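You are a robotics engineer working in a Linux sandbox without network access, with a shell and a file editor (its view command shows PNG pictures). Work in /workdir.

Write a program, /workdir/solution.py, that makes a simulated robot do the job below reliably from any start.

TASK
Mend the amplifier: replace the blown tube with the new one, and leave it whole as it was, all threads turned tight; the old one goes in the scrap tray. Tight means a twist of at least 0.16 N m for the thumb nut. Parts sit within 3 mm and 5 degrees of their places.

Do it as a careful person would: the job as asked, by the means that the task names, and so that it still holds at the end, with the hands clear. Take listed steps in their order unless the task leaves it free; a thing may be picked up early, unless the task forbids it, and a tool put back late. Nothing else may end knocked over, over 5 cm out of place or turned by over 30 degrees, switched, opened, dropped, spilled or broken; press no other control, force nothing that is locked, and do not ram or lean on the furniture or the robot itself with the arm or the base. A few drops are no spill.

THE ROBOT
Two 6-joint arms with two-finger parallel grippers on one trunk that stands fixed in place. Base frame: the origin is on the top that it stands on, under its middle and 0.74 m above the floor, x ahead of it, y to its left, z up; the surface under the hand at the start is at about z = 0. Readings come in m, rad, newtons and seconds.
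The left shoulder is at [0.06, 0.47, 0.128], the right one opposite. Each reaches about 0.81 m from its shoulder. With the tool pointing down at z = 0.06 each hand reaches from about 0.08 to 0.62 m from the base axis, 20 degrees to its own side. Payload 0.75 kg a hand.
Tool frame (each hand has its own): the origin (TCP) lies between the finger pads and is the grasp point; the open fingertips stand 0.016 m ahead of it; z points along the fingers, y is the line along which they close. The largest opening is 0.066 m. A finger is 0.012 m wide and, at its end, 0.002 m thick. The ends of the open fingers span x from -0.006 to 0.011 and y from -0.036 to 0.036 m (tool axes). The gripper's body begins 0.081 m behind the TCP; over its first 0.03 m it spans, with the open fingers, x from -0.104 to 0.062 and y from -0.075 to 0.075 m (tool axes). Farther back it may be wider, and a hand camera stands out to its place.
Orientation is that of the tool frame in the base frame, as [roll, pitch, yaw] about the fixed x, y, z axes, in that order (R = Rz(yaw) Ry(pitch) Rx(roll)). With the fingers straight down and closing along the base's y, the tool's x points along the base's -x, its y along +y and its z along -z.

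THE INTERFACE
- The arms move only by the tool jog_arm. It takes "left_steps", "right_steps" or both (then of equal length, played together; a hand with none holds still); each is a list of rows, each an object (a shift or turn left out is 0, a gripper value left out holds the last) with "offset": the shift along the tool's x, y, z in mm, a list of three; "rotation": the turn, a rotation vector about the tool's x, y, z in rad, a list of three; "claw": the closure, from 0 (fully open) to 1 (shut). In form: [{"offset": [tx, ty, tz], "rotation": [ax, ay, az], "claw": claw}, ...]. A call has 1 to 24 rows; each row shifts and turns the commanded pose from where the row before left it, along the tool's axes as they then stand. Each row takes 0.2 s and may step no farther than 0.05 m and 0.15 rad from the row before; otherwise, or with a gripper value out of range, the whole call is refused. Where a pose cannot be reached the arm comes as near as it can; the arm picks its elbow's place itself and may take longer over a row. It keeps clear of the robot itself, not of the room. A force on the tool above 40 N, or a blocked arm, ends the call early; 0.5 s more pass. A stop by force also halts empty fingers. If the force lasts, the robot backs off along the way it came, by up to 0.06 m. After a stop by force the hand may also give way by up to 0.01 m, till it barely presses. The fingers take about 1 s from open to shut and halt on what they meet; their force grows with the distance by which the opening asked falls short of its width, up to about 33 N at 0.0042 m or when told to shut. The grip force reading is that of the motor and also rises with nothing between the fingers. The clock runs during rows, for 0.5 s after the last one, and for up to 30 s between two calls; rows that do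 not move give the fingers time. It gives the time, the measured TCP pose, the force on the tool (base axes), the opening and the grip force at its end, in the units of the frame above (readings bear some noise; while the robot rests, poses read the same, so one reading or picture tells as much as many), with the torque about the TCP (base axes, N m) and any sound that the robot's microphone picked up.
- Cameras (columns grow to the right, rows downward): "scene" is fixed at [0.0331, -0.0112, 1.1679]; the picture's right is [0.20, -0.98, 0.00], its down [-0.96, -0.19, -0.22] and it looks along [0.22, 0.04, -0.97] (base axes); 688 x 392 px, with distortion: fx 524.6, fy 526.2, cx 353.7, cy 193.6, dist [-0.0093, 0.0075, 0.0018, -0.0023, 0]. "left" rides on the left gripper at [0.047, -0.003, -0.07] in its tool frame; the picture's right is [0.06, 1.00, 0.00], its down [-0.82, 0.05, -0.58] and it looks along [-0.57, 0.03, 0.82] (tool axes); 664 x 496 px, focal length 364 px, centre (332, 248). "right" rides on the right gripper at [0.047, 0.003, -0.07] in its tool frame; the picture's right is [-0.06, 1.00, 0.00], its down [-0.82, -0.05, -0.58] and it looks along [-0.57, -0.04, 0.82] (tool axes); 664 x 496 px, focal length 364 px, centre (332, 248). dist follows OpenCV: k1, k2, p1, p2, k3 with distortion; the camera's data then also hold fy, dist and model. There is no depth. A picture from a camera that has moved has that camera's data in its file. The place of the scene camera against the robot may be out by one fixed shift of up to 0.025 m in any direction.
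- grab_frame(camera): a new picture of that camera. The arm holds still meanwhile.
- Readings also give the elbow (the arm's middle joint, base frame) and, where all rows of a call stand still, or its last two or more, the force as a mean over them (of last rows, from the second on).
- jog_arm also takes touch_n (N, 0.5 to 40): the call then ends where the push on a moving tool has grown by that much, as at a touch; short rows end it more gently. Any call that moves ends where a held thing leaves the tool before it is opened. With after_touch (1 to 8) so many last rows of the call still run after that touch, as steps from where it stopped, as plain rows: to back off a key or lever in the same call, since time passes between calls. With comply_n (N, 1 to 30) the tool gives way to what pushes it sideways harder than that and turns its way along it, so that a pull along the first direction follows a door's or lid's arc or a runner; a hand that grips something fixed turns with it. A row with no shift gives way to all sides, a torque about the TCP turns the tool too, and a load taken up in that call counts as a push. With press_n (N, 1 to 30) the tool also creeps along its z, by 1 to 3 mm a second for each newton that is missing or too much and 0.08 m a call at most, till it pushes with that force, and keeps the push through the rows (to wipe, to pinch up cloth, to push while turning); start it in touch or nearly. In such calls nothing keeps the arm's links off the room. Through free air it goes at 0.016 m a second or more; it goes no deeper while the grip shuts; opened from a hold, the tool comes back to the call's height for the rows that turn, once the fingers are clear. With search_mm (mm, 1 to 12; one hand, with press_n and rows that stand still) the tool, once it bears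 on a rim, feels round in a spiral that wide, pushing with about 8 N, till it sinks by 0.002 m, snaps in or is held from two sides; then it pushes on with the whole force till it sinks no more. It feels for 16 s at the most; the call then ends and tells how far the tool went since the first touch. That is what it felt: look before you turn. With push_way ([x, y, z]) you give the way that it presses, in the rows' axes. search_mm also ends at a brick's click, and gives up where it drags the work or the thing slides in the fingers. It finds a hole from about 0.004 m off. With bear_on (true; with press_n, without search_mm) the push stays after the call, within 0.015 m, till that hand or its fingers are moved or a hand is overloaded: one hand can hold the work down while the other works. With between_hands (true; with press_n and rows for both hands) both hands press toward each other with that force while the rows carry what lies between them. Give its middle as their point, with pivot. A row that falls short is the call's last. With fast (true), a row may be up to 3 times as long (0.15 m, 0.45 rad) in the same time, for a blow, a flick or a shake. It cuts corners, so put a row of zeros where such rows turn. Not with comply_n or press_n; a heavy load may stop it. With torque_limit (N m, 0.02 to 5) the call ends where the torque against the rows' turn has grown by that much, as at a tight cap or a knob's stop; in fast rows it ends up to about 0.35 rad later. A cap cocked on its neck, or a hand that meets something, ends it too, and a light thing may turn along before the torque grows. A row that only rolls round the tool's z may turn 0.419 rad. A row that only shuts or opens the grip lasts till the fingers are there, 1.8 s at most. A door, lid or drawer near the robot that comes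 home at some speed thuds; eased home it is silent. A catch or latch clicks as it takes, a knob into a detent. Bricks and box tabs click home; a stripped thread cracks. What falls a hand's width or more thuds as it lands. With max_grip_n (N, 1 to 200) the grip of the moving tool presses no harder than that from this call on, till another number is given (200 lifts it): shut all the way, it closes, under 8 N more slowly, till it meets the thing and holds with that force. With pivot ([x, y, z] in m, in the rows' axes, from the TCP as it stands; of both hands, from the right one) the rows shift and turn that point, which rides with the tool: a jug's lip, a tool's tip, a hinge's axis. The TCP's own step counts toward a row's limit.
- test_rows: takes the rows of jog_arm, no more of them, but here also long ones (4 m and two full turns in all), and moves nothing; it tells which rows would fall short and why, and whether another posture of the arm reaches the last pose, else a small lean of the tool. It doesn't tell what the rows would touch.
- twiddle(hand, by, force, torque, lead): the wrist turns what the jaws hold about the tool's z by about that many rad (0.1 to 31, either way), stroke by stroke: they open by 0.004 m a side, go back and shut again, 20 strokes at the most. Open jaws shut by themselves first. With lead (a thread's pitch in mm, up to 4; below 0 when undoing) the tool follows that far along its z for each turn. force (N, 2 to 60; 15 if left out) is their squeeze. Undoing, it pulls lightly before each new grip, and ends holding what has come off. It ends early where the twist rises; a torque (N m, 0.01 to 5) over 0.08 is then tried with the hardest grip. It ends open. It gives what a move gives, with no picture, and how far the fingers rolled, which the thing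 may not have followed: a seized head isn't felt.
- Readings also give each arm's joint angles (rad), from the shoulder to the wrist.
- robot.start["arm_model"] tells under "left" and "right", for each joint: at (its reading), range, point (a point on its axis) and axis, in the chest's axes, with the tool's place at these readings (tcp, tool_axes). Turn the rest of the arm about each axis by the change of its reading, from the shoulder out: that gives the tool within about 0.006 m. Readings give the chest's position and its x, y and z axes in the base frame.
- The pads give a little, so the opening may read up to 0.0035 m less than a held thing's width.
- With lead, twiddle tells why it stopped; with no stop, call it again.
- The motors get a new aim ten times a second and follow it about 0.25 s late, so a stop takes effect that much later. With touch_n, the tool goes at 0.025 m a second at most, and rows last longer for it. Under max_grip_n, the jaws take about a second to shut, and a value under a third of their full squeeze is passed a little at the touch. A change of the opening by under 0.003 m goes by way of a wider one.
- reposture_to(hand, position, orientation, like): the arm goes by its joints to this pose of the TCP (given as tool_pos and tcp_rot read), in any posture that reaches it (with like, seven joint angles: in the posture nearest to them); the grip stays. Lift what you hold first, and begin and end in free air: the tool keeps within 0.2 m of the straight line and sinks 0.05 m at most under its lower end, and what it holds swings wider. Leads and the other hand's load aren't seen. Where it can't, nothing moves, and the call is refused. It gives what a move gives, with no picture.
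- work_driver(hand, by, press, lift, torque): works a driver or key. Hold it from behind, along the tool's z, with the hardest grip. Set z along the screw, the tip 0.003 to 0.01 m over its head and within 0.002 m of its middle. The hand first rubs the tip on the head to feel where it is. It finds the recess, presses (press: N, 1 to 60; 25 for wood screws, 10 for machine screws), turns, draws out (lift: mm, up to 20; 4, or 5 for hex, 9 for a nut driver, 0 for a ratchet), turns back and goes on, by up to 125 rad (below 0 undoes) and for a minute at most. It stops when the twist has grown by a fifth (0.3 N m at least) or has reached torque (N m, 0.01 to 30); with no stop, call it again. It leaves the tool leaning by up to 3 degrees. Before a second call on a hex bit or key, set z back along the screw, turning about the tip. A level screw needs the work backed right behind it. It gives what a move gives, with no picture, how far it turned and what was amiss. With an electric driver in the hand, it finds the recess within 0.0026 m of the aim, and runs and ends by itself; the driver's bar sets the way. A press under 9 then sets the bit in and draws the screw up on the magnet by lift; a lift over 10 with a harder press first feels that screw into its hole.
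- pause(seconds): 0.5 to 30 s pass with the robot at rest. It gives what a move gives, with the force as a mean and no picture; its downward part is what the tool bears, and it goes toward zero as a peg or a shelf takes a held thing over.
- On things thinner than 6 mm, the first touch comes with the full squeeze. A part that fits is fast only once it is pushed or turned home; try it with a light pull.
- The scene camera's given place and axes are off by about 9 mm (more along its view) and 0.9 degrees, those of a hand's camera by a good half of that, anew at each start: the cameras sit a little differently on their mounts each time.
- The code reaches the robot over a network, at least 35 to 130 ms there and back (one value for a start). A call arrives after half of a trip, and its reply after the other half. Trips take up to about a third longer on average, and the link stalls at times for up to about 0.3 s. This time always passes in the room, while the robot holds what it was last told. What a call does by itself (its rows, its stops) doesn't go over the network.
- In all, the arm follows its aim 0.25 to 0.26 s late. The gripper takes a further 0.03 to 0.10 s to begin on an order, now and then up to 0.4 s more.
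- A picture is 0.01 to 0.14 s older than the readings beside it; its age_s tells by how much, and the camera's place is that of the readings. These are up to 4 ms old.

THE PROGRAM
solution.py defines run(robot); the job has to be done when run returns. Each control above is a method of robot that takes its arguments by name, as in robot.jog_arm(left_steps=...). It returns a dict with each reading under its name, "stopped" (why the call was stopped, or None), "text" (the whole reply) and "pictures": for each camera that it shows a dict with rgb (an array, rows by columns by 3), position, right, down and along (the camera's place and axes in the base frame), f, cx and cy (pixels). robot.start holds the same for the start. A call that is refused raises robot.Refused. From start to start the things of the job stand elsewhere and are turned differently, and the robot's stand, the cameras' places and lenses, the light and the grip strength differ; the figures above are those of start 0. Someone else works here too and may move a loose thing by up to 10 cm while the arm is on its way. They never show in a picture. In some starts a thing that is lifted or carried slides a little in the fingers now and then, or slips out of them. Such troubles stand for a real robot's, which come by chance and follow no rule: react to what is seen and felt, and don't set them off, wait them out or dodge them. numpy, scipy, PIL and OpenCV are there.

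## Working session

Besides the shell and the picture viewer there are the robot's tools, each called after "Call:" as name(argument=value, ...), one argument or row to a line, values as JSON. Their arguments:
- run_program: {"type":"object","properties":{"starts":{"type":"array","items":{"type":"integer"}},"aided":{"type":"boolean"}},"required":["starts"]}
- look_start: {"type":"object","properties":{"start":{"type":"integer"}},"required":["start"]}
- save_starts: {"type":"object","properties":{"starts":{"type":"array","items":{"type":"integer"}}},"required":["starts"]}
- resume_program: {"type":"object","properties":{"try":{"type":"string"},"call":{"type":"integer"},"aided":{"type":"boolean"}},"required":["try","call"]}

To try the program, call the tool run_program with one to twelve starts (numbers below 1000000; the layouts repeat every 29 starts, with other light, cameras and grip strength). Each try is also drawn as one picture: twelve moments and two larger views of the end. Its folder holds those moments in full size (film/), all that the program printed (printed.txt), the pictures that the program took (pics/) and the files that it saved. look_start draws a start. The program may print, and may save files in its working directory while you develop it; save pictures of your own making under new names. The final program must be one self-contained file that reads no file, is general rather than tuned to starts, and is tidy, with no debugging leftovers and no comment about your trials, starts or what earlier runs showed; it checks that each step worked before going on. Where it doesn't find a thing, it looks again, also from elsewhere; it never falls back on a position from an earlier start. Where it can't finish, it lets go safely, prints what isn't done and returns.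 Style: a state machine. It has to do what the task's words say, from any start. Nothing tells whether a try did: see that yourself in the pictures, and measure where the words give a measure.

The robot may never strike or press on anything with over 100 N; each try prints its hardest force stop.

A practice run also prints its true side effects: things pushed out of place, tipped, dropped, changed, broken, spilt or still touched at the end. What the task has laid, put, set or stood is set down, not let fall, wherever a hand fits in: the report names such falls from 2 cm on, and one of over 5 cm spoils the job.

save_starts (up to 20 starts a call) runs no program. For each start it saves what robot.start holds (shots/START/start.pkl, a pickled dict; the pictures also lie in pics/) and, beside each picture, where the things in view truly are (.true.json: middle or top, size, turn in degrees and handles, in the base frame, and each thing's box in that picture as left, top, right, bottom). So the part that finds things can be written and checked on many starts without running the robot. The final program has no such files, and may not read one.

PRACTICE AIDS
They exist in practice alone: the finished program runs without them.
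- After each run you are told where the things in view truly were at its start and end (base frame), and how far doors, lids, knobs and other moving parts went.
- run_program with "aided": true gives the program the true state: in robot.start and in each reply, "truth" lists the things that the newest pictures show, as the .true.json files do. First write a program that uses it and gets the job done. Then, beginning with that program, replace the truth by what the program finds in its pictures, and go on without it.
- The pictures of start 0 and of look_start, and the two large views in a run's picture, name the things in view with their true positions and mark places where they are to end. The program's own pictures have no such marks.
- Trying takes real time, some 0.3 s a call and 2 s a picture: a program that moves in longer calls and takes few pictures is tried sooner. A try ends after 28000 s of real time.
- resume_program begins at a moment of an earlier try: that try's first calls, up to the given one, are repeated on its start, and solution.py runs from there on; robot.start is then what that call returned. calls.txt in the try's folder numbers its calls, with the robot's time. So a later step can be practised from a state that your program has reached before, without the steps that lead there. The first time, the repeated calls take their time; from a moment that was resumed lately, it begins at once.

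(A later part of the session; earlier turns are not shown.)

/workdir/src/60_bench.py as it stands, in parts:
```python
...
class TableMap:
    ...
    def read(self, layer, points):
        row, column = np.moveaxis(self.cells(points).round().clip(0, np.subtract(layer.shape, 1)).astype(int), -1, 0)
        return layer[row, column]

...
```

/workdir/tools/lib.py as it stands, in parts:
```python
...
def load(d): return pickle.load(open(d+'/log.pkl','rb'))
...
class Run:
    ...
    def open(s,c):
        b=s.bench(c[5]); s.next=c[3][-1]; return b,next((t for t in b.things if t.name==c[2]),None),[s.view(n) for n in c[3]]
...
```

```bash
cd /workdir && sed -i 's/^\/workdir\/tools\/seg/W=300 \/workdir\/tools\/seg/; s/s\/ ok\/\/g/s\/ ok\/\/g; s\/|locate f\/|L\/g; s\/|gauge f\/|G\/g; s\/ tilt \/ t\/g; s\/ F\\[[^]]*\\] Tz[-0-9.]*\/\/g; s\/ t[0-9]* \\([lr]\\) [0-9]* g=200 |\/\\1\/g/' tools/story; tools/story '033*401' 144 300 | cut -c1-500
```

```text
#144 set_aside: |!!! INJECT drop right [32 -29 7] |!!! TROUBLE the right left the fingers
#147 recover:
#151 find: |locate FAIL f82 1.00/0.56  |L90 0.88/0.79 [22 -184 15][159 -82] T-e[1 0 0] t180 |L97 0.86/0.89 [21 -184 14][177 27] T-e[1 0 1] t180
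#159 pick: |L99 0.96/0.85 [21 -183 14][-71 -165] T-e[1 -0 1] t180 |L101 0.96/0.91 [21 -183 14][173 -47] T-e[1 -0 1] t180 |L105 0.90/0.73 [-51 -174 16][-69 165] T-e[1 -2 -1] t180
#167 find: |L111 0.96/0.84 [-51 -176 14][91 154] T-e[1 -0 0] t180 |L113 0.98/0.78 [-50 -177 15][178 -23] T-e[0 0 0] t180
#173 pick: |L115 0.98/0.84 [-50 -176 14][47 -173] T-e[0 -0 1] t180 |L117 0.97/0.89 [-51 -176 15][169 -60] T-e[1 -0 0] t180 |L119 0.95/0.88 [-47 -178 14][99 149] T-e[-2 1 0] t180 |#185r [93 -255 14][-11 -40] hd 165 w22.4 |G121 0.88/0.75 [-50 -179 38][-100 -148] T-e[-1 1 1] t179
#188 set_aside: |G124 0.85/0.56 [-196 -168 40][79 -45] T-e[1 2 0] t91 |G126 0.66/0.52 [-196 -168 21][78 -44] T-e[1 1 -0] t90 |L135 1.00/0.76 [-194 -168 11][77 -45] T-e[0 0 0] t90
#201 pick: |L137 0.76/0.67 [-190 -168 11][77 -46] T-e[-3 0 0] t90 |!!! TROUBLE the right arm would meet the robot
#205 recover:
#209 pick: |#212 t488 r 24 | [159 -65 183][-12 5] hd 89 w35 heard: pop, pop |#214 locate cage: FAIL f146 0.16/0.14 
#214 find: |#218 locate cage: f148 0.75/0.63 [1 0 58][-0 -0] T-e[-1 -0 -1] t0 |#220 locate cage: f156 0.87/0.69 [-0 1 58][-0 -0] T-e[0 -0 -0] t0
#220 pick: |#223 locate cage: FAIL f158 0.37/0.26 
#223 find: |#227 locate cage: f160 0.99/0.87 [-0 0 57][-0 -0] T-e[-0 -0 -0] t0 |#229 locate cage: f162 0.98/0.90 [-1 0 58][-0 0] T-e[0 0 -0] t0
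#229 pick: |#232 locate cage: f164 1.00/0.87 [-1 0 58][-0 -0] T-e[0 -0 -0] t0 |!!! TROUBLE the right hand was stopped: stopped in row 5 (right hand): the force on the tool passed its limit at 46 N (the readings are from after the stop)
#235 recover:
#239 pick: |#242 locate cage: f167 1.00/0.87 [-1 -1 58][-0 -0] T-e[0 -0 -0] t0 |#247r [147 -80 178][-0 -0] hd 90 w6.2 |#250 gauge cage: f169 0.86/0.62 [-0 -0 166][-0 -0] T-e[1 0 -0] t0
#250 set_aside: |#254 gauge cage: f172 1.00/0.70 [-104 -132 30][-3 -0] T-e[-1 0 1] t3 |#256 gauge cage: f174 1.00/0.76 [-106 -122 7][0 -0] T-e[-0 -1 0] t0 |#264 locate cage: f176 0.91/0.76 [-105 -124 -0][-0 0] T-e[-0 -0 -0] t0
#264 pick: |L178 0.95/0.74 [-192 -168 12][77 -46] T-e[-2 0 0] t90 |L180 0.88/0.63 [-194 -167 10][77 -46] T-e[-0 -0 1] t90 |L182 0.77/0.73 [-192 -167 11][76 -46] T-e[-2 -0 0] t90 |#278r [-50 -265 20][16 -9] hd -120 w22.2 |G194 0.86/0.63 [-192 -169 37][74 -44] T-e[-2 -0 -0] t90
#281 set_aside: |G197 0.76/0.64 [-191 -153 43][78 -44] T-e[-1 -0 -0] t93 |G207 0.83/0.69 [-191 -153 20][77 -44] T-e[-2 -0 -0] t93 |L209 0.80/0.71 [-190 -150 11][78 -44] T-e[-1 0 0] t90
#294 pick: |L211 0.89/0.73 [-189 -150 12][78 -44] T-e[-2 0 0] t90
```

```bash
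cd /workdir && tools/story '033*402' 59 270 | grep -v _nut | cut -c1-500
```

```text
#59 set_aside: |!!! INJECT drop left [17 16 8] |!!! TROUBLE the left left the fingers
#62 recover:
#66 find: |locate FAIL f45 0.80/0.50  |L50 1.00/0.76 [32 180 14][165 71] T-e[-0 -0 0] t180 |L57 0.98/0.81 [33 178 14][176 32] T-e[-1 1 0] t180
#75 pick: |L59 0.95/0.81 [33 178 15][-155 -90] T-e[-1 1 0] t180 |L61 0.97/0.80 [32 179 14][-99 -149] T-e[-0 0 1] t180 |L63 0.91/0.72 [32 180 14][-165 70] T-e[-0 -0 1] t180 |#88l [280 101 18][-19 -5] hd -73 w22.1 |G65 0.78/0.70 [31 182 36][-174 -37] T-e[-0 -0 0] t178
#91 set_aside: |G71 1.00/0.69 [70 131 104][-4 179] T-e[-1 0 -0] t179 |G73 0.96/0.70 [67 127 80][131 -121] T-e[0 0 0] t180 |L75 0.86/0.69 [69 127 72][-149 -99] T-e[-0 0 1] t180
#105 pick: |L77 0.91/0.80 [69 128 73][-156 88] T-e[-0 -0 -0] t180 |#113l [327 55 67][-31 56] hd 29 w23.5 |G79 0.93/0.38 [68 128 93][-174 -38] T-e[-0 -0 0] t180
#116 set_aside: |G82 0.82/0.44 [67 321 43][-23 86] T-e[-1 -1 -0] t90 |G89 0.68/0.53 [73 320 26][-29 115] T-e[-3 -2 -1] t91 |!!! TROUBLE the left hand has met something
#127 recover:
#130 set_aside: |G95 0.66/0.51 [65 350 39][2 91] T-e[-3 -2 -2] t64 |G104 0.68/0.50 [67 348 19][1 91] T-e[-3 -2 -2] t63 |locate FAIL f113 0.26/0.27 
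#145 find: |L116 0.98/0.84 [65 350 -0][-0 -0] T-e[-2 -2 0] t0 |L123 0.96/0.79 [63 349 0][0 -0] T-e[-0 -1 -0] t0
#151 pick: |L125 0.96/0.88 [63 349 -0][0 0] T-e[-0 -1 0] t0 |#158l [312 270 22][-13 7] hd -119 w23.5 |G127 1.00/0.87 [63 350 25][0 0] T-e[-0 -1 0] t0
#161 set_aside: |G130 1.00/0.83 [52 338 31][-0 -0] T-e[-0 -1 -0] t1 |G132 1.00/0.87 [52 341 7][0 -0] T-e[-1 -1 -1] t0 |L134 0.97/0.87 [54 339 0][0 0] T-e[-1 -1 0] t0
#212 set_aside: |!!! INJECT drop right [-14 -24 8] |!!! TROUBLE the right left the fingers
#215 recover:
#219 find: |locate FAIL f147 0.18/0.08  |locate FAIL f149 0.02/0.00  |L157 0.69/0.62 [-28 -266 12][78 44] T-e[1 -6 -0] t90 |L161 0.86/0.73 [-24 -287 11][-90 2] T-e[-0 0 0] t90 |L168 0.91/0.78 [-24 -287 12][-90 3] T-e[0 0 -0] t90
#231 pick: |L170 0.95/0.73 [-23 -286 12][-90 3] T-e[-0 0 -0] t90 |L172 0.87/0.79 [-24 -287 11][-90 3] T-e[-0 1 0] t90 |L174 0.87/0.75 [-24 -287 12][-90 4] T-e[-0 1 -0] t90 |#241r [226 -350 24][-0 -0] hd 87 w22.1 |G176 0.76/0.72 [-23 -287 37][-89 4] T-e[-0 1 -0] t90
#244 set_aside: |G180 0.74/0.74 [24 -281 41][-45 -77] T-e[0 1 0] t90 |G184 0.86/0.68 [25 -281 22][-44 -75] T-e[-0 1 -1] t91 |G186 0.86/0.68 [27 -280 20][-46 -77] T-e[-1 0 -2] t94 |L188 0.82/0.71 [26 -280 11][-45 -77] T-e[-0 0 0] t90
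#258 pick: |L197 0.81/0.68 [7 -267 10][41 74] T-e[4 -4 0] t90
#262 find: |L200 0.95/0.76 [26 -279 12][-45 -77] T-e[-0 -0 -0] t90 |L207 0.92/0.73 [26 -280 11][-45 -77] T-e[-0 1 0] t90
#268 pick:
```

```bash
cd /workdir && tools/story '033*402' 268 330 | grep -v _nut | cut -c1-400;  tools/story '033*401' 294 360 | cut -c1-400; W=330 tools/seg '033*401' 201 216; W=330 tools/seg '033*401' 229 236
```

```text
 |L207 0.92/0.73 [26 -280 11][-45 -77] T-e[-0 1 0] t90
#268 pick: |L210 0.64/0.56 [8 -267 12][45 77] T-e[3 -4 -0] t90
#272 find: |L219 1.00/0.75 [26 -280 12][-46 -77] T-e[-1 0 -0] t90 |L226 0.93/0.75 [26 -281 12][-46 -77] T-e[-0 1 0] t90
#278 pick: |L235 0.77/0.64 [8 -266 12][43 73] T-e[3 -5 -0] t90
#282 find: |L238 0.95/0.76 [26 -280 12][-45 -77] T-e[-1 0 -0] t90 |L245 0.91/0.73 [26 -281 12][-46 -77] T-e[-0 1 -0] t90
#288 pick: |L254 0.74/0.64 [8 -266 12][42 73] T-e[4 -6 -1] t90
#292 find: |L257 0.95/0.75 [26 -279 12][-45 -77] T-e[-1 -0 -0] t90 |L264 0.88/0.66 [26 -281 12][-46 -77] T-e[-0 1 0] t90
#298 pick: |L273 0.77/0.63 [8 -267 12][41 74] T-e[4 -5 -0] t90
#302 find: |L276 0.95/0.75 [26 -279 12][-46 -77] T-e[-1 -0 -0] t90 |L283 0.91/0.66 [26 -280 12][-46 -77] T-e[-0 1 -0] t90
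#308 pick: |locate FAIL f285 0.57/0.16 
#312 find: |L287 0.94/0.77 [27 -279 12][-46 -77] T-e[-2 0 -0] t90 |L289 0.90/0.62 [26 -281 12][-45 -77] T-e[-1 1 -0] t90
#318 pick: |L298 0.82/0.65 [8 -266 12][43 71] T-e[3 -6 -1] t90
#322 find: |L301 0.95/0.75 [27 -279 12][-45 -77] T-e[-2 0 -0] t90 |L308 0.88/0.55 [26 -281 12][-46 -77] T-e[-0 1 -0] t90
#328 pick:
 |L209 0.80/0.71 [-190 -150 11][78 -44] T-e[-1 0 0] t90
#294 pick: |L211 0.89/0.73 [-189 -150 12][78 -44] T-e[-2 0 0] t90 |#301r [-45 -242 21][21 -21] hd -135 w22.4
#303 set_aside: |L215 0.84/0.75 [-202 -160 11][71 -55] T-e[-3 0 0] t90
#323 pick: |L222 0.86/0.81 [-202 -159 11][70 -55] T-e[-2 -0 0] t90 |#331r [-64 -256 21][15 -11] hd -127 w22.2 |G228 0.89/0.67 [-202 -160 38][68 -53] T-e[-1 -0 -1] t90
#334 set_aside: |G231 0.82/0.70 [-210 -149 42][76 -45] T-e[-2 0 -1] t93 |G233 0.83/0.65 [-211 -148 20][79 -46] T-e[-2 -0 -1] t94 |L235 0.86/0.77 [-210 -146 11][77 -46] T-e[-3 -0 0] t90
#347 pick: |L237 0.82/0.78 [-210 -146 11][76 -46] T-e[-2 -0 0] t90 |#354r [-69 -243 20][17 -9] hd -120 w22.2 |G243 0.82/0.66 [-210 -147 39][73 -43] T-e[-1 0 -0] t90
#357 set_aside: |G246 0.85/0.62 [-201 -138 42][79 -45] T-e[-1 -0 -0] t94
#201   f134 take_in/align 0.00 n0 chi0.0
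#201   locate right nut: ok f135 1.00/0.76 n26 of1 [-194.4 -168.0 11.7][77.5 -45.7] yaw -135.9 d1.5mm 0.2deg TRUE-est[0.3 0.5 0.3] yaw 239 tilt 90
=== #201 pick right nut
#202 t471 r 1 | [-43.2 -249.4 71.8][-41.9 24.3] hd -120.6 F[-0 -0 -2] Tz-0.02 w34.2
#203 t474 r 14 | [-55.3 -265.9 68.0][29.1 -16.1] hd -120.4 F[-0 1 2] Tz0.05 w34.2 right hand out of reach, approached as far as the arm can: row 12 (row 12: the arm would meet the robot's body; short by 0.001 m and 0.14 rad)
#204   f136 take_in/align 0.00 n0 chi0.0
#204   locate right nut: ok f137 0.76/0.67 n32 of7 [-190.7 -168.3 11.5][77.9 -46.4] yaw -136.1 d3.7mm 0.7deg TRUE-est[-3.4 0.7 0.6] yaw 239 tilt 90
#205 t475 r 5 | [-54.5 -266.2 67.3][29.0 -16.2] hd -120.3 F[-0 0 1] Tz0.02 w34.2 right hand out of reach, approached as far as the arm can: row 1 (row 1: the arm would meet the robot's body; short by 0.009 m and 0.017 rad)
!!! TROUBLE the right arm would meet the robot
=== #205 recover right nut
#206 t476 l 1 | [216.6 468.5 277.4][-1.2 -0.6] hd -0.0 F[-1 0 -0] Tz0.01 w40.4
#207 t477 r 1 | [-54.5 -266.8 66.8][29.3 -16.3] hd -120.5 F[0 2 1] Tz0.05 w40.2
#208 t480 r 10 | [-49.2 -258.6 124.5][20.8 -11.9] hd -120.6 F[-0 1 -1] Tz0.01 w40.2
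#209   f144 take_in/align 0.96 n89 chi0.2
=== #209 pick cage
#210 t481 r 1 | [-49.2 -258.6 124.5][20.8 -11.9] hd -120.6 F[0 0 -2] Tz0.01 w36.1
#211 t483 r 5 | [-33.2 -232.5 234.4][11.3 -9.0] hd -120.7 F[1 -1 -1] Tz-0.01 w36.1
#212 t488 r 24 | [159.4 -65.5 183.2][-12.6 5.4] hd 89.0 F[-3 -7 5] Tz-0.03 w35.9 heard: pop, pop
#213 t489 r 1 | [159.5 -65.2 183.2][-12.6 5.4] hd 89.0 F[-2 -7 2] Tz-0.07 w36.0
#214   f145 take_in/align 0.12 n16 chi0.7
#214   locate cage: FAIL f146 0.16/0.14 n14 of1 
=== #214 find cage
#215 t491 r 5 | [171.7 -40.2 245.0][-14.7 6.7] hd 88.4 F[-2 -7 -2] Tz-0.02 w36.1 right hand out of reach, approached as far as the arm can: row 3 (row 3: joint 5 at its end (1 is at the shoulder); short by 0.028 m and 0.017 rad)
#216 t494 r 11 | [239.3 -115.7 237.6][-1.9 16.7] hd 137.6 F[2 3 1] Tz0.01 w36.1
#229   f161 take_in/align 0.98 n102 chi1.2
#229   locate cage: ok f162 0.98/0.90 n174 of1 [-1.5 0.6 58.2][-0.3 0.1] yaw -0.2 d0.9mm 0.3deg TRUE-est[0.3 0.1 -0.7] yaw 0 tilt 0
=== #229 pick cage
#230 t520 r 1 | [120.7 -24.4 293.6][-5.9 2.2] hd -41.8 F[0 4 2] Tz0.01 w36.0
#231 t524 r 20 | [144.4 -65.7 177.8][-6.5 1.5] hd 92.1 F[-0 4 1] Tz0.00 w36.0
#232   f163 take_in/align 0.96 n135 chi1.2
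#232   locate cage: ok f164 1.00/0.87 n84 of1 [-1.1 0.8 58.1][-0.2 -0.1] yaw -0.2 d0.4mm 0.2deg TRUE-est[0.2 -0.0 -0.6] yaw 0 tilt 0
#233 t526 r 4 | [143.1 -67.8 171.8][-4.6 1.0] hd 92.1 F[-1 5 11] Tz0.10 w36.0
#234 t528 r 3 | [143.7 -69.9 171.8][-5.1 0.9] hd 91.5 F[0 7 10] Tz0.07 w35.9
#235 t529 r 5 | [143.3 -71.6 172.0][-2.2 0.3] hd 91.5 F[-0 -3 -2] Tz0.02 w36.0 stopped in row 5 (right hand): the force on the tool passed its limit at 46 N (the readings are from after the stop)
!!! TROUBLE the right hand was stopped: stopped in row 5 (right hand): the force on the tool passed its limit at 46 N (the readings are from after the stop)
=== #235 recover cage
#236 t530 l 1 | [216.4 468.7 278.2][-1.2 -0.6] hd -0.0 F[0 -0 -1] Tz0.00 w40.4
```

```bash
cd /workdir && grep -h 'out of reach' runs/033_start401/dev.txt | head -2 | cut -c100-600; grep -c 'out of reach' runs/03[01]*/dev.txt runs/033*/dev.txt | grep -v ':0'; python3 - <<'E'
exec(open('/workdir/tools/lib.py').read())
r=Run('033*406')
seen=set()
for i,(n,kw,o) in enumerate(r.log):
    t=o.get('truth') or []; t=t['things'] if isinstance(t,dict) else t
    for x in t:
        if x['name']=='thumb nut' and i>138:
            k=tuple(np.round(x['centre'],2))
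            if k not in seen: seen.add(k); print(i,n,kw if n=='grab_frame' else '',x['centre'],x['tilt'],x.get('box'))
E
tools/story '033*405' 60 400 | grep -v _nut | cut -c1-400
```

```text
t of reach, approached as far as the arm can: row 12 (row 12: the arm would meet the robot's body; short by 0.001 m and 0.14 rad)
 of reach, approached as far as the arm can: row 1 (row 1: the arm would meet the robot's body; short by 0.009 m and 0.017 rad)
runs/031_start306/dev.txt:1
runs/033_start401/dev.txt:3
139 jog_arm  [0.364, -0.001, 0.066] 0 None
139 jog_arm  [0.293, -0.257, 0.099] 2 None
140 jog_arm  [0.268, -0.286, 0.116] 2 None
141 jog_arm  [0.107, -0.455, 0.012] 90 None

#60 set_aside: |!!! INJECT drop left [24 34 13] |!!! TROUBLE the left left the fingers
#63 recover:
#67 find: |locate FAIL f50 0.70/0.32  |locate FAIL f57 0.55/0.34  |L65 0.59/0.47 [-101 393 13][-90 -0] T-e[49 -224 -5] t180 |locate FAIL f73 0.14/-0.00  |locate FAIL f79 0.33/0.23  |locate FAIL f87 0.68/0.15  |L92 0.95/0.74 [-51 177 15][-24 -178] T-e[-0 -0 0] t180 |L99 0.93/0.79 [-51 177 14][-6 -179] T-e[-0 0 1] t180 |L101 0.86/0.73 [-52 176 14][-144 -107] T-e[0 0 0] t180
#87 pick: |L103 0.70/0.52 [-52 176 14][-177 27] T-e[0 0 0] t180 |L112 0.82/0.71 [-52 177 14][-119 -134] T-e[0 -0 0] t180 |L114 0.98/0.54 [-50 175 16][170 -54] T-e[-1 1 -0] t180 |!!! TROUBLE the left hand has met something
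#98 recover:
#138 set_aside: |!!! INJECT drop right [39 -29 15] |!!! TROUBLE the right left the fingers
#141 recover:
#145 find: |locate FAIL f128 0.00/-0.00  |L131 0.97/0.82 [42 -253 4][2 47] T-e[-0 0 0] t50 |L138 0.91/0.73 [41 -254 2][4 47] T-e[1 2 2] t50
#153 pick: |L140 0.78/0.60 [41 -254 3][4 47] T-e[1 1 1] t50 |L148 0.93/0.71 [42 -253 4][3 47] T-e[0 0 0] t50 |L150 0.90/0.82 [42 -253 3][4 47] T-e[0 0 1] t50 |#165r [306 -333 21][1 12] hd -5 w22.2 |G155 0.88/0.75 [39 -254 36][4 54] T-e[1 1 -4] t50
#168 set_aside: |G158 0.80/0.58 [28 -232 36][1 -1] T-e[3 1 -2] t6 |G161 0.79/0.62 [25 -235 8][-0 0] T-e[3 2 -2] t4 |L165 1.00/0.85 [31 -235 -0][0 0] T-e[-0 0 1] t0
#181 pick: |#185 locate cage: f167 1.00/0.88 [-0 -0 58][-0 0] T-e[0 -0 -0] t0 |#191r [249 -77 180][-0 0] hd 89 w6.4 |#194 gauge cage: f169 0.96/0.71 [-0 -2 165][-0 -0] T-e[0 -0 -0] t0
#194 set_aside: |#198 gauge cage: f172 1.00/0.83 [-127 -96 30][0 -0] T-e[-0 0 0] t0 |#200 gauge cage: f174 1.00/0.82 [-128 -95 8][0 0] T-e[-0 0 0] t1 |#208 locate cage: f176 1.00/0.90 [-128 -95 -0][-0 -0] T-e[-0 -0 0] t0
#208 pick: |L178 0.93/0.74 [-51 174 14][179 -11] T-e[-0 -0 0] t180 |L180 0.84/0.52 [-51 173 15][-66 -167] T-e[-0 0 0] t180 |L182 0.98/0.36 [-50 172 15][168 -62] T-e[-1 1 0] t180 |!!! TROUBLE the left hand has met something
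#226 recover:
#230 pick: |L185 0.76/0.55 [-51 171 15][-176 -35] T-e[0 0 0] t180 |L193 0.84/0.64 [-52 172 15][-167 65] T-e[1 -0 -0] t180 |L195 1.00/0.50 [-52 171 15][146 -104] T-e[1 1 -0] t180 |!!! TROUBLE the left hand has met something
#244 recover:
#248 pick: |L198 0.80/0.51 [-52 170 15][-177 -30] T-e[1 1 0] t180 |L206 0.88/0.62 [-52 172 15][-175 41] T-e[1 -0 0] t180 |locate FAIL f208 0.54/0.58 
#258 find: |L210 0.70/0.53 [-52 170 14][-177 30] T-e[1 1 0] t180 |L219 0.83/0.70 [-51 171 15][-133 -120] T-e[0 0 0] t180
#263 pick: |L221 0.89/0.80 [-51 171 14][-8 -179] T-e[0 0 1] t180 |L223 0.85/0.73 [-52 171 15][-146 -104] T-e[1 0 0] t180 |L225 0.65/0.63 [-48 170 13][-169 59] T-e[-2 1 1] t180 |!!! TROUBLE the left hand has met something
#276 recover:
#280 pick: |L231 0.78/0.65 [-52 170 14][-175 39] T-e[1 0 0] t180 |L239 0.86/0.73 [-51 170 15][-147 -103] T-e[0 0 0] t180 |L241 1.00/0.49 [-49 169 15][146 -103] T-e[-1 2 -0] t180 |!!! TROUBLE the left hand has met something
#293 recover:
#297 pick: |L244 0.76/0.53 [-52 170 14][-170 -57] T-e[1 1 0] t180 |L252 0.86/0.65 [-51 171 15][-176 34] T-e[0 -0 -0] t180 |L254 0.98/0.59 [-49 172 15][-69 165] T-e[-1 -1 0] t180 |#312l [187 96 14][1 -42] hd -178 w22.2 |G256 0.90/0.64 [-51 173 36][-117 135] T-e[-2 -0 1] t180
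#315 set_aside: |G259 0.61/0.46 [-68 298 45][63 -63] T-e[0 2 -1] t91 |G268 0.68/0.47 [-68 298 18][62 -65] T-e[-0 2 -0] t91 |L277 1.00/0.75 [-68 298 11][63 -64] T-e[0 3 0] t90
#328 pick: |L279 0.79/0.44 [-68 299 11][62 -64] T-e[0 1 0] t90 |#335l [170 214 22][-17 18] hd -135 w22.0 |G287 0.77/0.45 [-68 300 40][63 -63] T-e[-0 1 -0] t90
#338 set_aside: |G297 0.78/0.46 [-57 306 44][76 -47] T-e[0 1 -0] t90 |G311 0.70/0.60 [-59 306 24][99 -66] T-e[0 3 -1] t90 |G315 0.67/0.36 [-57 308 19][76 -47] T-e[-1 2 -3] t61 |locate FAIL f324 0.00/0.00 
#353 find: |L327 0.93/0.42 [-59 308 0][0 -0] T-e[1 1 -0] t0 |L334 0.94/0.67 [-59 310 0][-0 0] T-e[1 -0 -0] t0
#359 pick: |L336 0.99/0.89 [-58 310 -0][-0 0] T-e[0 -0 1] t0 |#365l [188 230 19][13 -7] hd 60 w22.0 |G338 1.00/0.86 [-58 310 30][0 -0] T-e[0 -0 0] t0
#368 set_aside: |G341 1.00/0.76 [-67 321 30][0 -0] T-e[0 0 0] t1 |G343 1.00/0.86 [-68 323 7][-0 0] T-e[0 -0 0] t1 |L345 0.97/0.89 [-68 321 -0][-0 0] T-e[1 0 1] t0
#381 pick:
```

```bash
cd /workdir && cat tools/pics.py; python3 tools/pics.py 3 0.75 - '033*405' f99 f101 f103 f112 f114 f254 2>&1 | tail -3; python3 - <<'E'
import json,glob
for s in range(29):
    T={t['name']:t for t in json.load(open(f'/workdir/shots/{s}/pics/000_scene.true.json'))['things']}
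    c=T['tube cage']['centre']; r=T.get('tube rest')
    print(s, r and ([round((a-b)*1000) for a,b in zip(r['centre'][:2],c)], r['size'] if s==0 else '', r['yaw']),end='; ')
E
```

```text
# pics.py cols scale [crop x0,y0,x1,y1|-] RUNglob call|fN ... [RUNglob ...]
exec(open('/workdir/tools/lib.py').read())
cols=int(sys.argv[1]); sc=float(sys.argv[2]); cr=sys.argv[3]; ims=[]
for a in sys.argv[4:]:
    if 'start' in a: d=glob.glob('/workdir/runs/'+a)[0]; r=None; continue
    if a[0]=='f': im=cv2.imread(f'{d}/fit{int(a[1:]):03d}.jpg'); parts=[im[:,i:i+664] for i in range(0,im.shape[1],664)]
    else:
        r=r or Run(d); im=r.picture([i for i,m in enumerate(r.views) if m['call']==int(a)][0])['rgb'][...,::-1]; im=(255*(im/255)**0.7).astype(np.uint8)
        parts=[im if im.shape[0]==496 else cv2.copyMakeBorder(cv2.resize(im,(664,378)),0,118,0,0,cv2.BORDER_CONSTANT)]
    for im in parts:
        if cr!='-': x0,y0,x1,y1=map(int,cr.split(',')); im=im[y0:y1,x0:x1]
        im=cv2.resize(im,None,fx=sc,fy=sc,interpolation=cv2.INTER_AREA if sc<1 else cv2.INTER_CUBIC); cv2.putText(im,d.split('start')[-1]+':'+a,(3,14),0,0.5,(0,255,255),1); ims.append(im)
save(ims,cols)
    r=r or Run(d); im=r.picture([i for i,m in enumerate(r.views) if m['call']==int(a)][0])['rgb'][...,::-1]; im=(255*(im/255)**0.7).astype(np.uint8)
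      ^
NameError: name 'r' is not defined. Did you mean: 're'?
```

View /workdir/view/a.png

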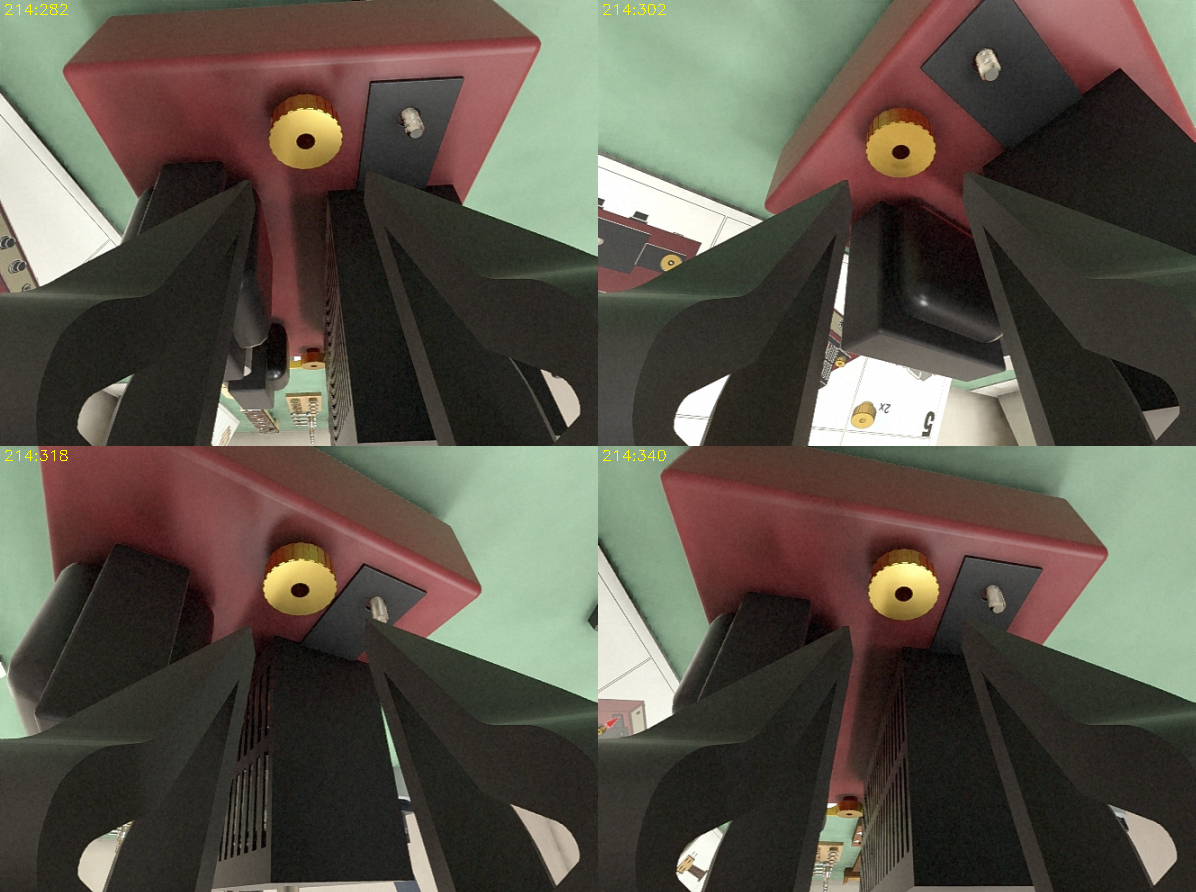

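```bash
cd /workdir && python3 tools/pics.py 3 0.6 - '033_start405' f92 f99 f114 f254 '033_start402' f197 2>&1 | tail -3; tools/seg '033*405' 92 99; tools/seg '033*405' 222 227
```

```text
#92 t238 l 1 | [154.3 97.6 114.7][-0.8 -15.0] hd 0.4 F[0 2 1] Tz0.05 w34.3
#93 t242 l 18 | [200.6 107.5 118.1][-41.0 10.1] hd 75.6 F[-1 1 1] Tz0.05 w34.3
#94 t243 l 4 | [201.5 107.4 54.1][-40.7 10.3] hd 75.8 F[-0 -1 1] Tz0.01 w34.3
#95   f113 take_in/align 0.40 n20 chi1.1
#95   locate left nut: ok f114 0.98/0.54 n61 of1 [-50.9 175.5 16.0][170.9 -54.9] yaw -36.3 d2.3mm 0.6deg TRUE-est[-1.1 1.5 -0.5] yaw 149 tilt 180
#96 t245 l 4 | [200.5 108.3 32.9][-40.9 10.5] hd 76.1 F[-1 1 -0] Tz0.07 w34.3
#97 t247 l 4 | [200.9 99.6 27.4][-43.3 10.4] hd 77.7 F[-1 -1 16] Tz0.08 w34.3
#98 t248 l 1 | [200.8 98.7 28.2][-43.7 10.4] hd 77.2 F[1 -1 1] Tz0.00 w34.3
!!! TROUBLE the left hand has met something
=== #98 recover left nut
#99 t248 l 1 | [201.2 98.9 28.4][-43.8 10.4] hd 77.3 F[-1 1 1] Tz0.01 w40.5
#222 t488 l 5 | [199.8 102.3 37.1][-41.7 10.6] hd 75.7 F[0 -1 0] Tz-0.01 w34.1
#223 t489 l 3 | [200.8 105.0 35.3][-41.2 10.5] hd 76.1 F[1 -1 -2] Tz-0.05 w34.1
#224 t491 l 5 | [200.7 97.4 26.8][-43.2 10.1] hd 77.6 F[-1 -2 13] Tz0.13 w33.9
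#225 t492 l 3 | [201.9 97.7 26.8][-43.2 10.2] hd 77.2 F[-2 0 22] Tz0.08 w34.1
#226 t493 l 1 | [201.2 97.2 27.0][-43.2 10.2] hd 76.9 F[0 -1 6] Tz-0.02 w34.1
!!! TROUBLE the left hand has met something
=== #226 recover left nut
#227 t494 l 1 | [201.1 97.3 26.9][-43.4 10.2] hd 76.9 F[1 0 1] Tz-0.04 w39.8
```

View /workdir/view/a.png

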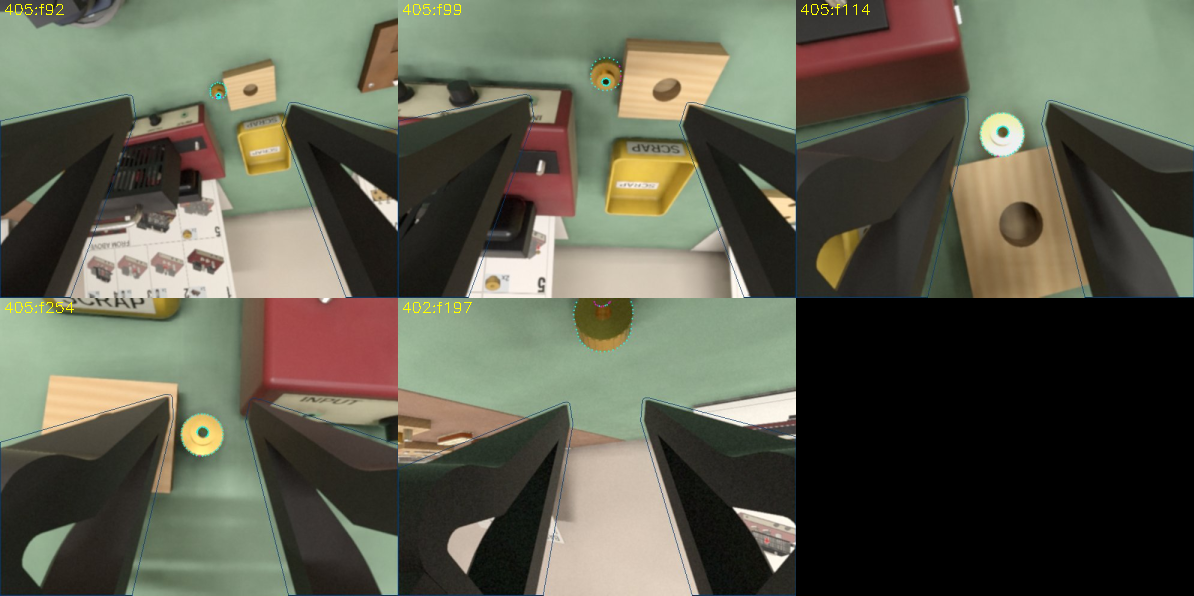

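```bash
cd /workdir && sed -n 1,200p src/30_vision.py; python3 - <<'E'
import json
T={t['name']:t for t in json.load(open(f'/workdir/shots/6/pics/000_scene.true.json'))['things']}
print(T['tube rest'])
E
```

```text
# ---------------------------------------------------------------- vision

SHINY = ('glass', 'mirror')


def sample(image, pixels):
    pixels = pixels.astype(np.float32)
    return cv2.remap(image, pixels[..., 0], pixels[..., 1], cv2.INTER_LINEAR, borderMode=cv2.BORDER_REPLICATE)


def paint_hull(mask, pixels, margin):
    hull = cv2.convexHull(pixels.clip(-9000, 9000).round().astype(np.int32))
    cv2.fillConvexPoly(mask, hull, 1)
    cv2.polylines(mask, [hull], True, 1, max(1, 2 * margin))


class View:
    """A picture, its colour classes (0 to 1 a pixel) and its camera."""

    def __init__(self, picture):
        rgb, self.focal = np.ascontiguousarray(picture['rgb']), picture['f']
        self.centre = np.array([picture['cx'], picture['cy']]) - 0.5
        self.size = np.array(rgb.shape[1::-1])
        if 'dist' in picture:
            lens = np.array([[self.focal, 0, self.centre[0]], [0, picture['fy'], self.centre[1]], [0, 0, 1]])
            plain = lens.copy()
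            plain[1, 1] = self.focal
            rgb = cv2.undistort(rgb, lens, np.array(picture['dist'], float), None, plain)
        axes = np.c_[picture['right'], picture['down'], picture['along']]
        self.pose = frame(Rotation.from_matrix(axes).as_matrix(), picture['position'])
        self.image = cv2.GaussianBlur(rgb.astype(np.float32), (0, 0), 0.8)
        self.hidden, self.exact = np.zeros(rgb.shape[:2], np.uint8), False
        self.maps = self.classify()
        self.grain = self.edge_ways()

    def edge_ways(self):
        """For each pixel, the cosine and sine of twice its edge's angle; zeros where there is no edge."""
        shade = np.log(self.image + 12)
        gx, gy = (cv2.Sobel(shade, -1, *order, scale=1 / 8) for order in ((1, 0), (0, 1)))
        strength = (gx * gx + gy * gy).sum(2, keepdims=True) + 0.04 ** 2
        return cv2.GaussianBlur(np.dstack([(gx * gx - gy * gy).sum(2), (2 * gx * gy).sum(2)]) / strength, (0, 0), 1)

    def hues(self):
        r, g, b = np.moveaxis(self.image + 6, 2, 0)
        return np.log(r / g), np.log(g / b), self.image.max(2)

    def balance(self):
        """Even out colour cast and brightness by the green table."""
        warm, gold, value = self.hues()
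        table = self.image[(warm < 0) & (gold - warm > 0.3) & (value > 60)]
        if len(table) > 0.01 * value.size:
            self.image *= (TABLE_RGB / np.percentile(table, 70, axis=0)).clip(0.7, 1.4).astype(np.float32)

    def classify(self):
        glare = ramp(self.image[..., 0], 215, 240)
        self.balance()
        warm, gold, value = self.hues()
        green = ramp(gold - warm, 0.17, 0.33) * ramp(warm, -0.02, -0.1) * ramp(value, 22, 40)
        red = ramp(warm - gold, 0.1, 0.32) * ramp(gold, 0.4, 0.22)
        yellow = ramp(gold, 0.4, 0.7) * ramp(warm, -0.1, 0) * ramp(warm, 0.65, 0.5)
        grey = np.clip(1 - green - red - yellow, 0, 1)
        return dict(green=green, red=red, yellow=yellow, black=ramp(value, 70, 45),
                    dark=grey * ramp(value, 125, 95), light=grey * ramp(value, 95, 125), grey=grey,
                    brass=np.maximum(ramp(gold, 0.4, 0.7) * ramp(warm, -0.15, -0.05), glare),
                    crimson=ramp(warm - 1.5 * gold, 0.3, 0.6),
                    mirror=0.3 * grey, glass=0.4 * ramp(abs(warm) + abs(gold), 0.6, 0.2),
                    white=grey * ramp(value, 110, 140) * ramp(warm + gold, 0.35, 0.25))

    def pixels(self, points):
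        """Pixels of points that are given in the camera's frame."""
        return points[..., :2] / np.maximum(points[..., 2:], 1e-3) * self.focal + self.centre

    def project(self, points):
        return self.pixels(apply(inv(self.pose), points))

    def shows(self, pixels, margin=4):
        inside = ((pixels > margin) & (pixels < self.size - 1 - margin)).all(-1)
        column, row = np.moveaxis(np.clip(pixels, 0, self.size - 1).astype(int), -1, 0)
        return inside & (self.hidden[row, column] < 0.5)

    def share(self, points):
        return self.shows(self.project(points)).mean()

    def on_plane(self, pixel, height):
        ray = self.pose[:3, :3] @ np.r_[(pixel - self.centre) / self.focal, 1]
        return self.pose[:3, 3] + ray * (height - self.pose[2, 3]) / min(ray[2], -1e-3)

    def cover(self, solids, margin):
        """The part of the picture that these solids cover."""
        mask, back = np.zeros_like(self.hidden), inv(self.pose)
        for solid in solids:
            seen = apply(back, solid.points)
            if seen[:, 2].min() > 0:
                paint_hull(mask, self.pixels(seen), margin)
        return mask

    def outline(self, camera, solids, others=(), keep=None):
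        """Visible outline points, normals and colours; camera is the pose in the solids' frame."""
        eye = camera[:3, 3]
        gaps = [np.clip(0.25 * s.size / norm(s.middle - eye), 2 / self.focal, 6 / self.focal) for s in solids]
        parts = [(*s.outline(eye, gaps[k]), k) for k, s in enumerate(solids) if s.colour]
        points, normals = (np.vstack([part[i] for part in parts]) for i in (0, 1))
        owner = np.concatenate([np.full(len(part[0]), part[2]) for part in parts])
        colours = np.array([s.colour or '' for s in solids])[owner]
        seen = apply(inv(camera), points)
        good = (seen[:, 2] > 0.01) & self.shows(self.pixels(seen))
        if keep:
            good &= keep(points)
        aside = normals * seen[:, 2:] * 3 / self.focal
        near, rays = eye + (points - eye) * 0.985, unit(points - eye)
        for k, solid in enumerate([*solids, *others]):
            way = solid.middle - eye
            i = np.flatnonzero(good & (owner != k) & (way @ way - (rays @ way) ** 2 < (solid.size + 0.008) ** 2))
            if len(i):
                alike = (colours[i] == solid.colour) | (solid.colour is None)
                good[i] = ~(solid.blocks(eye, near[i] - aside[i]) | solid.blocks(eye, near[i] + aside[i])
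                            | alike & solid.blocks(eye, points[i] + aside[i], 9))
        return points[good], normals[good], colours[good]

    def merits(self, solids, pose, shifts, others=()):
        """How well the colours end at the solids' outline for each shift, summed; and its length."""
        camera = inv(pose) @ self.pose
        points, normals, colours = self.outline(camera, solids, placed(others, inv(pose)))
        if not len(points):
            return np.zeros(len(shifts)), 0
        moved = self.project(apply(pose, points)[:, None] + shifts)
        return self.drops(moved, unit((normals @ camera[:3, :3])[:, :2]), colours, 2.5).sum(0), len(points)

    def drops(self, pixels, ways, colours, band):
        """By how much each row's colour falls off across its pixels."""
        inner, outer = (self.classes_at(pixels + ways[:, None] * side, colours) for side in (-band, band))
        return inner - outer + self.glints(pixels, ways, colours)

    def glints(self, pixels, ways, colours):
        """Glass has no colour of its own: for its rows, any edge that runs the right way counts."""
        found, glass = np.zeros(pixels.shape[:2], np.float32), np.isin(colours, SHINY)
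        if glass.any():
            x, y = ways[glass].T
            found[glass] = 0.7 * (sample(self.grain, pixels[glass]) * np.c_[x * x - y * y, 2 * x * y][:, None]).sum(2)
        return found

    def classes_at(self, pixels, colours):
        """Each row of pixels looked up in the map of that row's colour."""
        found = np.zeros(pixels.shape[:2], np.float32)
        for colour in set(colours):
            found[colours == colour] = sample(self.maps[colour], pixels[colours == colour])
        return found

    def find_edges(self, pixels, ways, colours, reach):
        """How far along ways each colour ends, in pixels, and whether it does so within reach."""
        across = ways[:, None, ::-1] * [1, -1]

        def shades_along(line):
            return sum(sample(self.image, line + across * a) for a in (-1.5, 0, 1.5)) / 3

        def fall(values, half):
            kernel = np.r_[np.ones(half), 0, -np.ones(half)].astype(np.float32) / half
            return cv2.filter2D(values, -1, kernel[None])[:, 4:-4]

        steps = np.arange(-reach - 4, reach + 5.0)
        line, steps = pixels[:, None] + ways[:, None] * steps[:, None], steps[4:-4]
        sharpness = norm(fall(np.log(shades_along(line) + 12), 2), axis=2)
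        drop = fall(self.classes_at(line, colours), 4) + 0.8 * sharpness / (sharpness + 0.25)
        drop += self.glints(line[:, 4:-4], ways, colours) - 0.2 * np.isin(colours, SHINY)[:, None]
        best = (drop - 0.25 * abs(steps) / reach).argmax(1)
        offset = steps[best]
        for _ in range(2):
            shades = shades_along(pixels[:, None] + ways[:, None] * (offset[:, None] + np.arange(-3, 3.1, 0.5))[..., None])
            outer = shades[:, -2:].mean(1, keepdims=True)
            change = shades[:, :2].mean(1, keepdims=True) - outer
            contrast = (change ** 2).sum(2) + 1e-6
            offset = offset + 6.5 * ((((shades - outer) * change).sum(2) / contrast).clip(0, 1).mean(1) - 0.5)
        plain = contrast[:, 0] > np.clip(0.25 * shades.mean((1, 2)), 5, 10) ** 2
        return offset, plain & (drop[np.arange(len(best)), best] > 0.5)


class Fit:
    """Fits unknowns x (prior: zero mean, covariance cov) so that outlines meet the pictures' edges.

    camera(view, x) is the camera's pose in the frame of the solids.  The results are x, cov,
    count (outline points that lie on an edge) and score (their share).
    """

    def __init__(self, views, solids, camera, cov, others=(), keep=None, tries=3):
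        self.views, self.solids, self.camera, self.others, self.keep = views, solids, camera, others, keep
        values, vectors = np.linalg.eigh(cov)
        self.root = vectors * np.sqrt(values.clip(0))
        results = [self.refine(start) for start in self.starts(tries)]
        self.score, self.count, white, information = max(results, key=lambda r: r[0] - 0.002 * r[2] @ r[2])
        self.x, self.cov = self.root @ white, self.root @ inv(information) @ self.root.T

    def linearise(self, view, white):
        """Outline pixels, their normals and colours, and how they move with the whitened unknowns."""
        x = self.root @ white
        camera = self.camera(view, x)
        back = inv(camera)
        moves = np.array([back @ self.camera(view, x + 1e-5 * e) for e in np.eye(len(x))])
        moves = np.c_[moves[:, 2, 1], moves[:, 0, 2], moves[:, 1, 0], moves[:, :3, 3]].T / 1e-5 @ self.root
        points, normals, colours = view.outline(camera, self.solids, self.others, self.keep)
        seen = apply(back, points)
{'name': 'tube rest', 'centre': [0.197, 0.145, 0.01], 'size': [0.07, 0.06, 0.02], 'yaw': -90.0, 'tilt': 0, 'foot_top_z': [0.0, 0.02], 'box': [263, 263, 310, 306]}
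```

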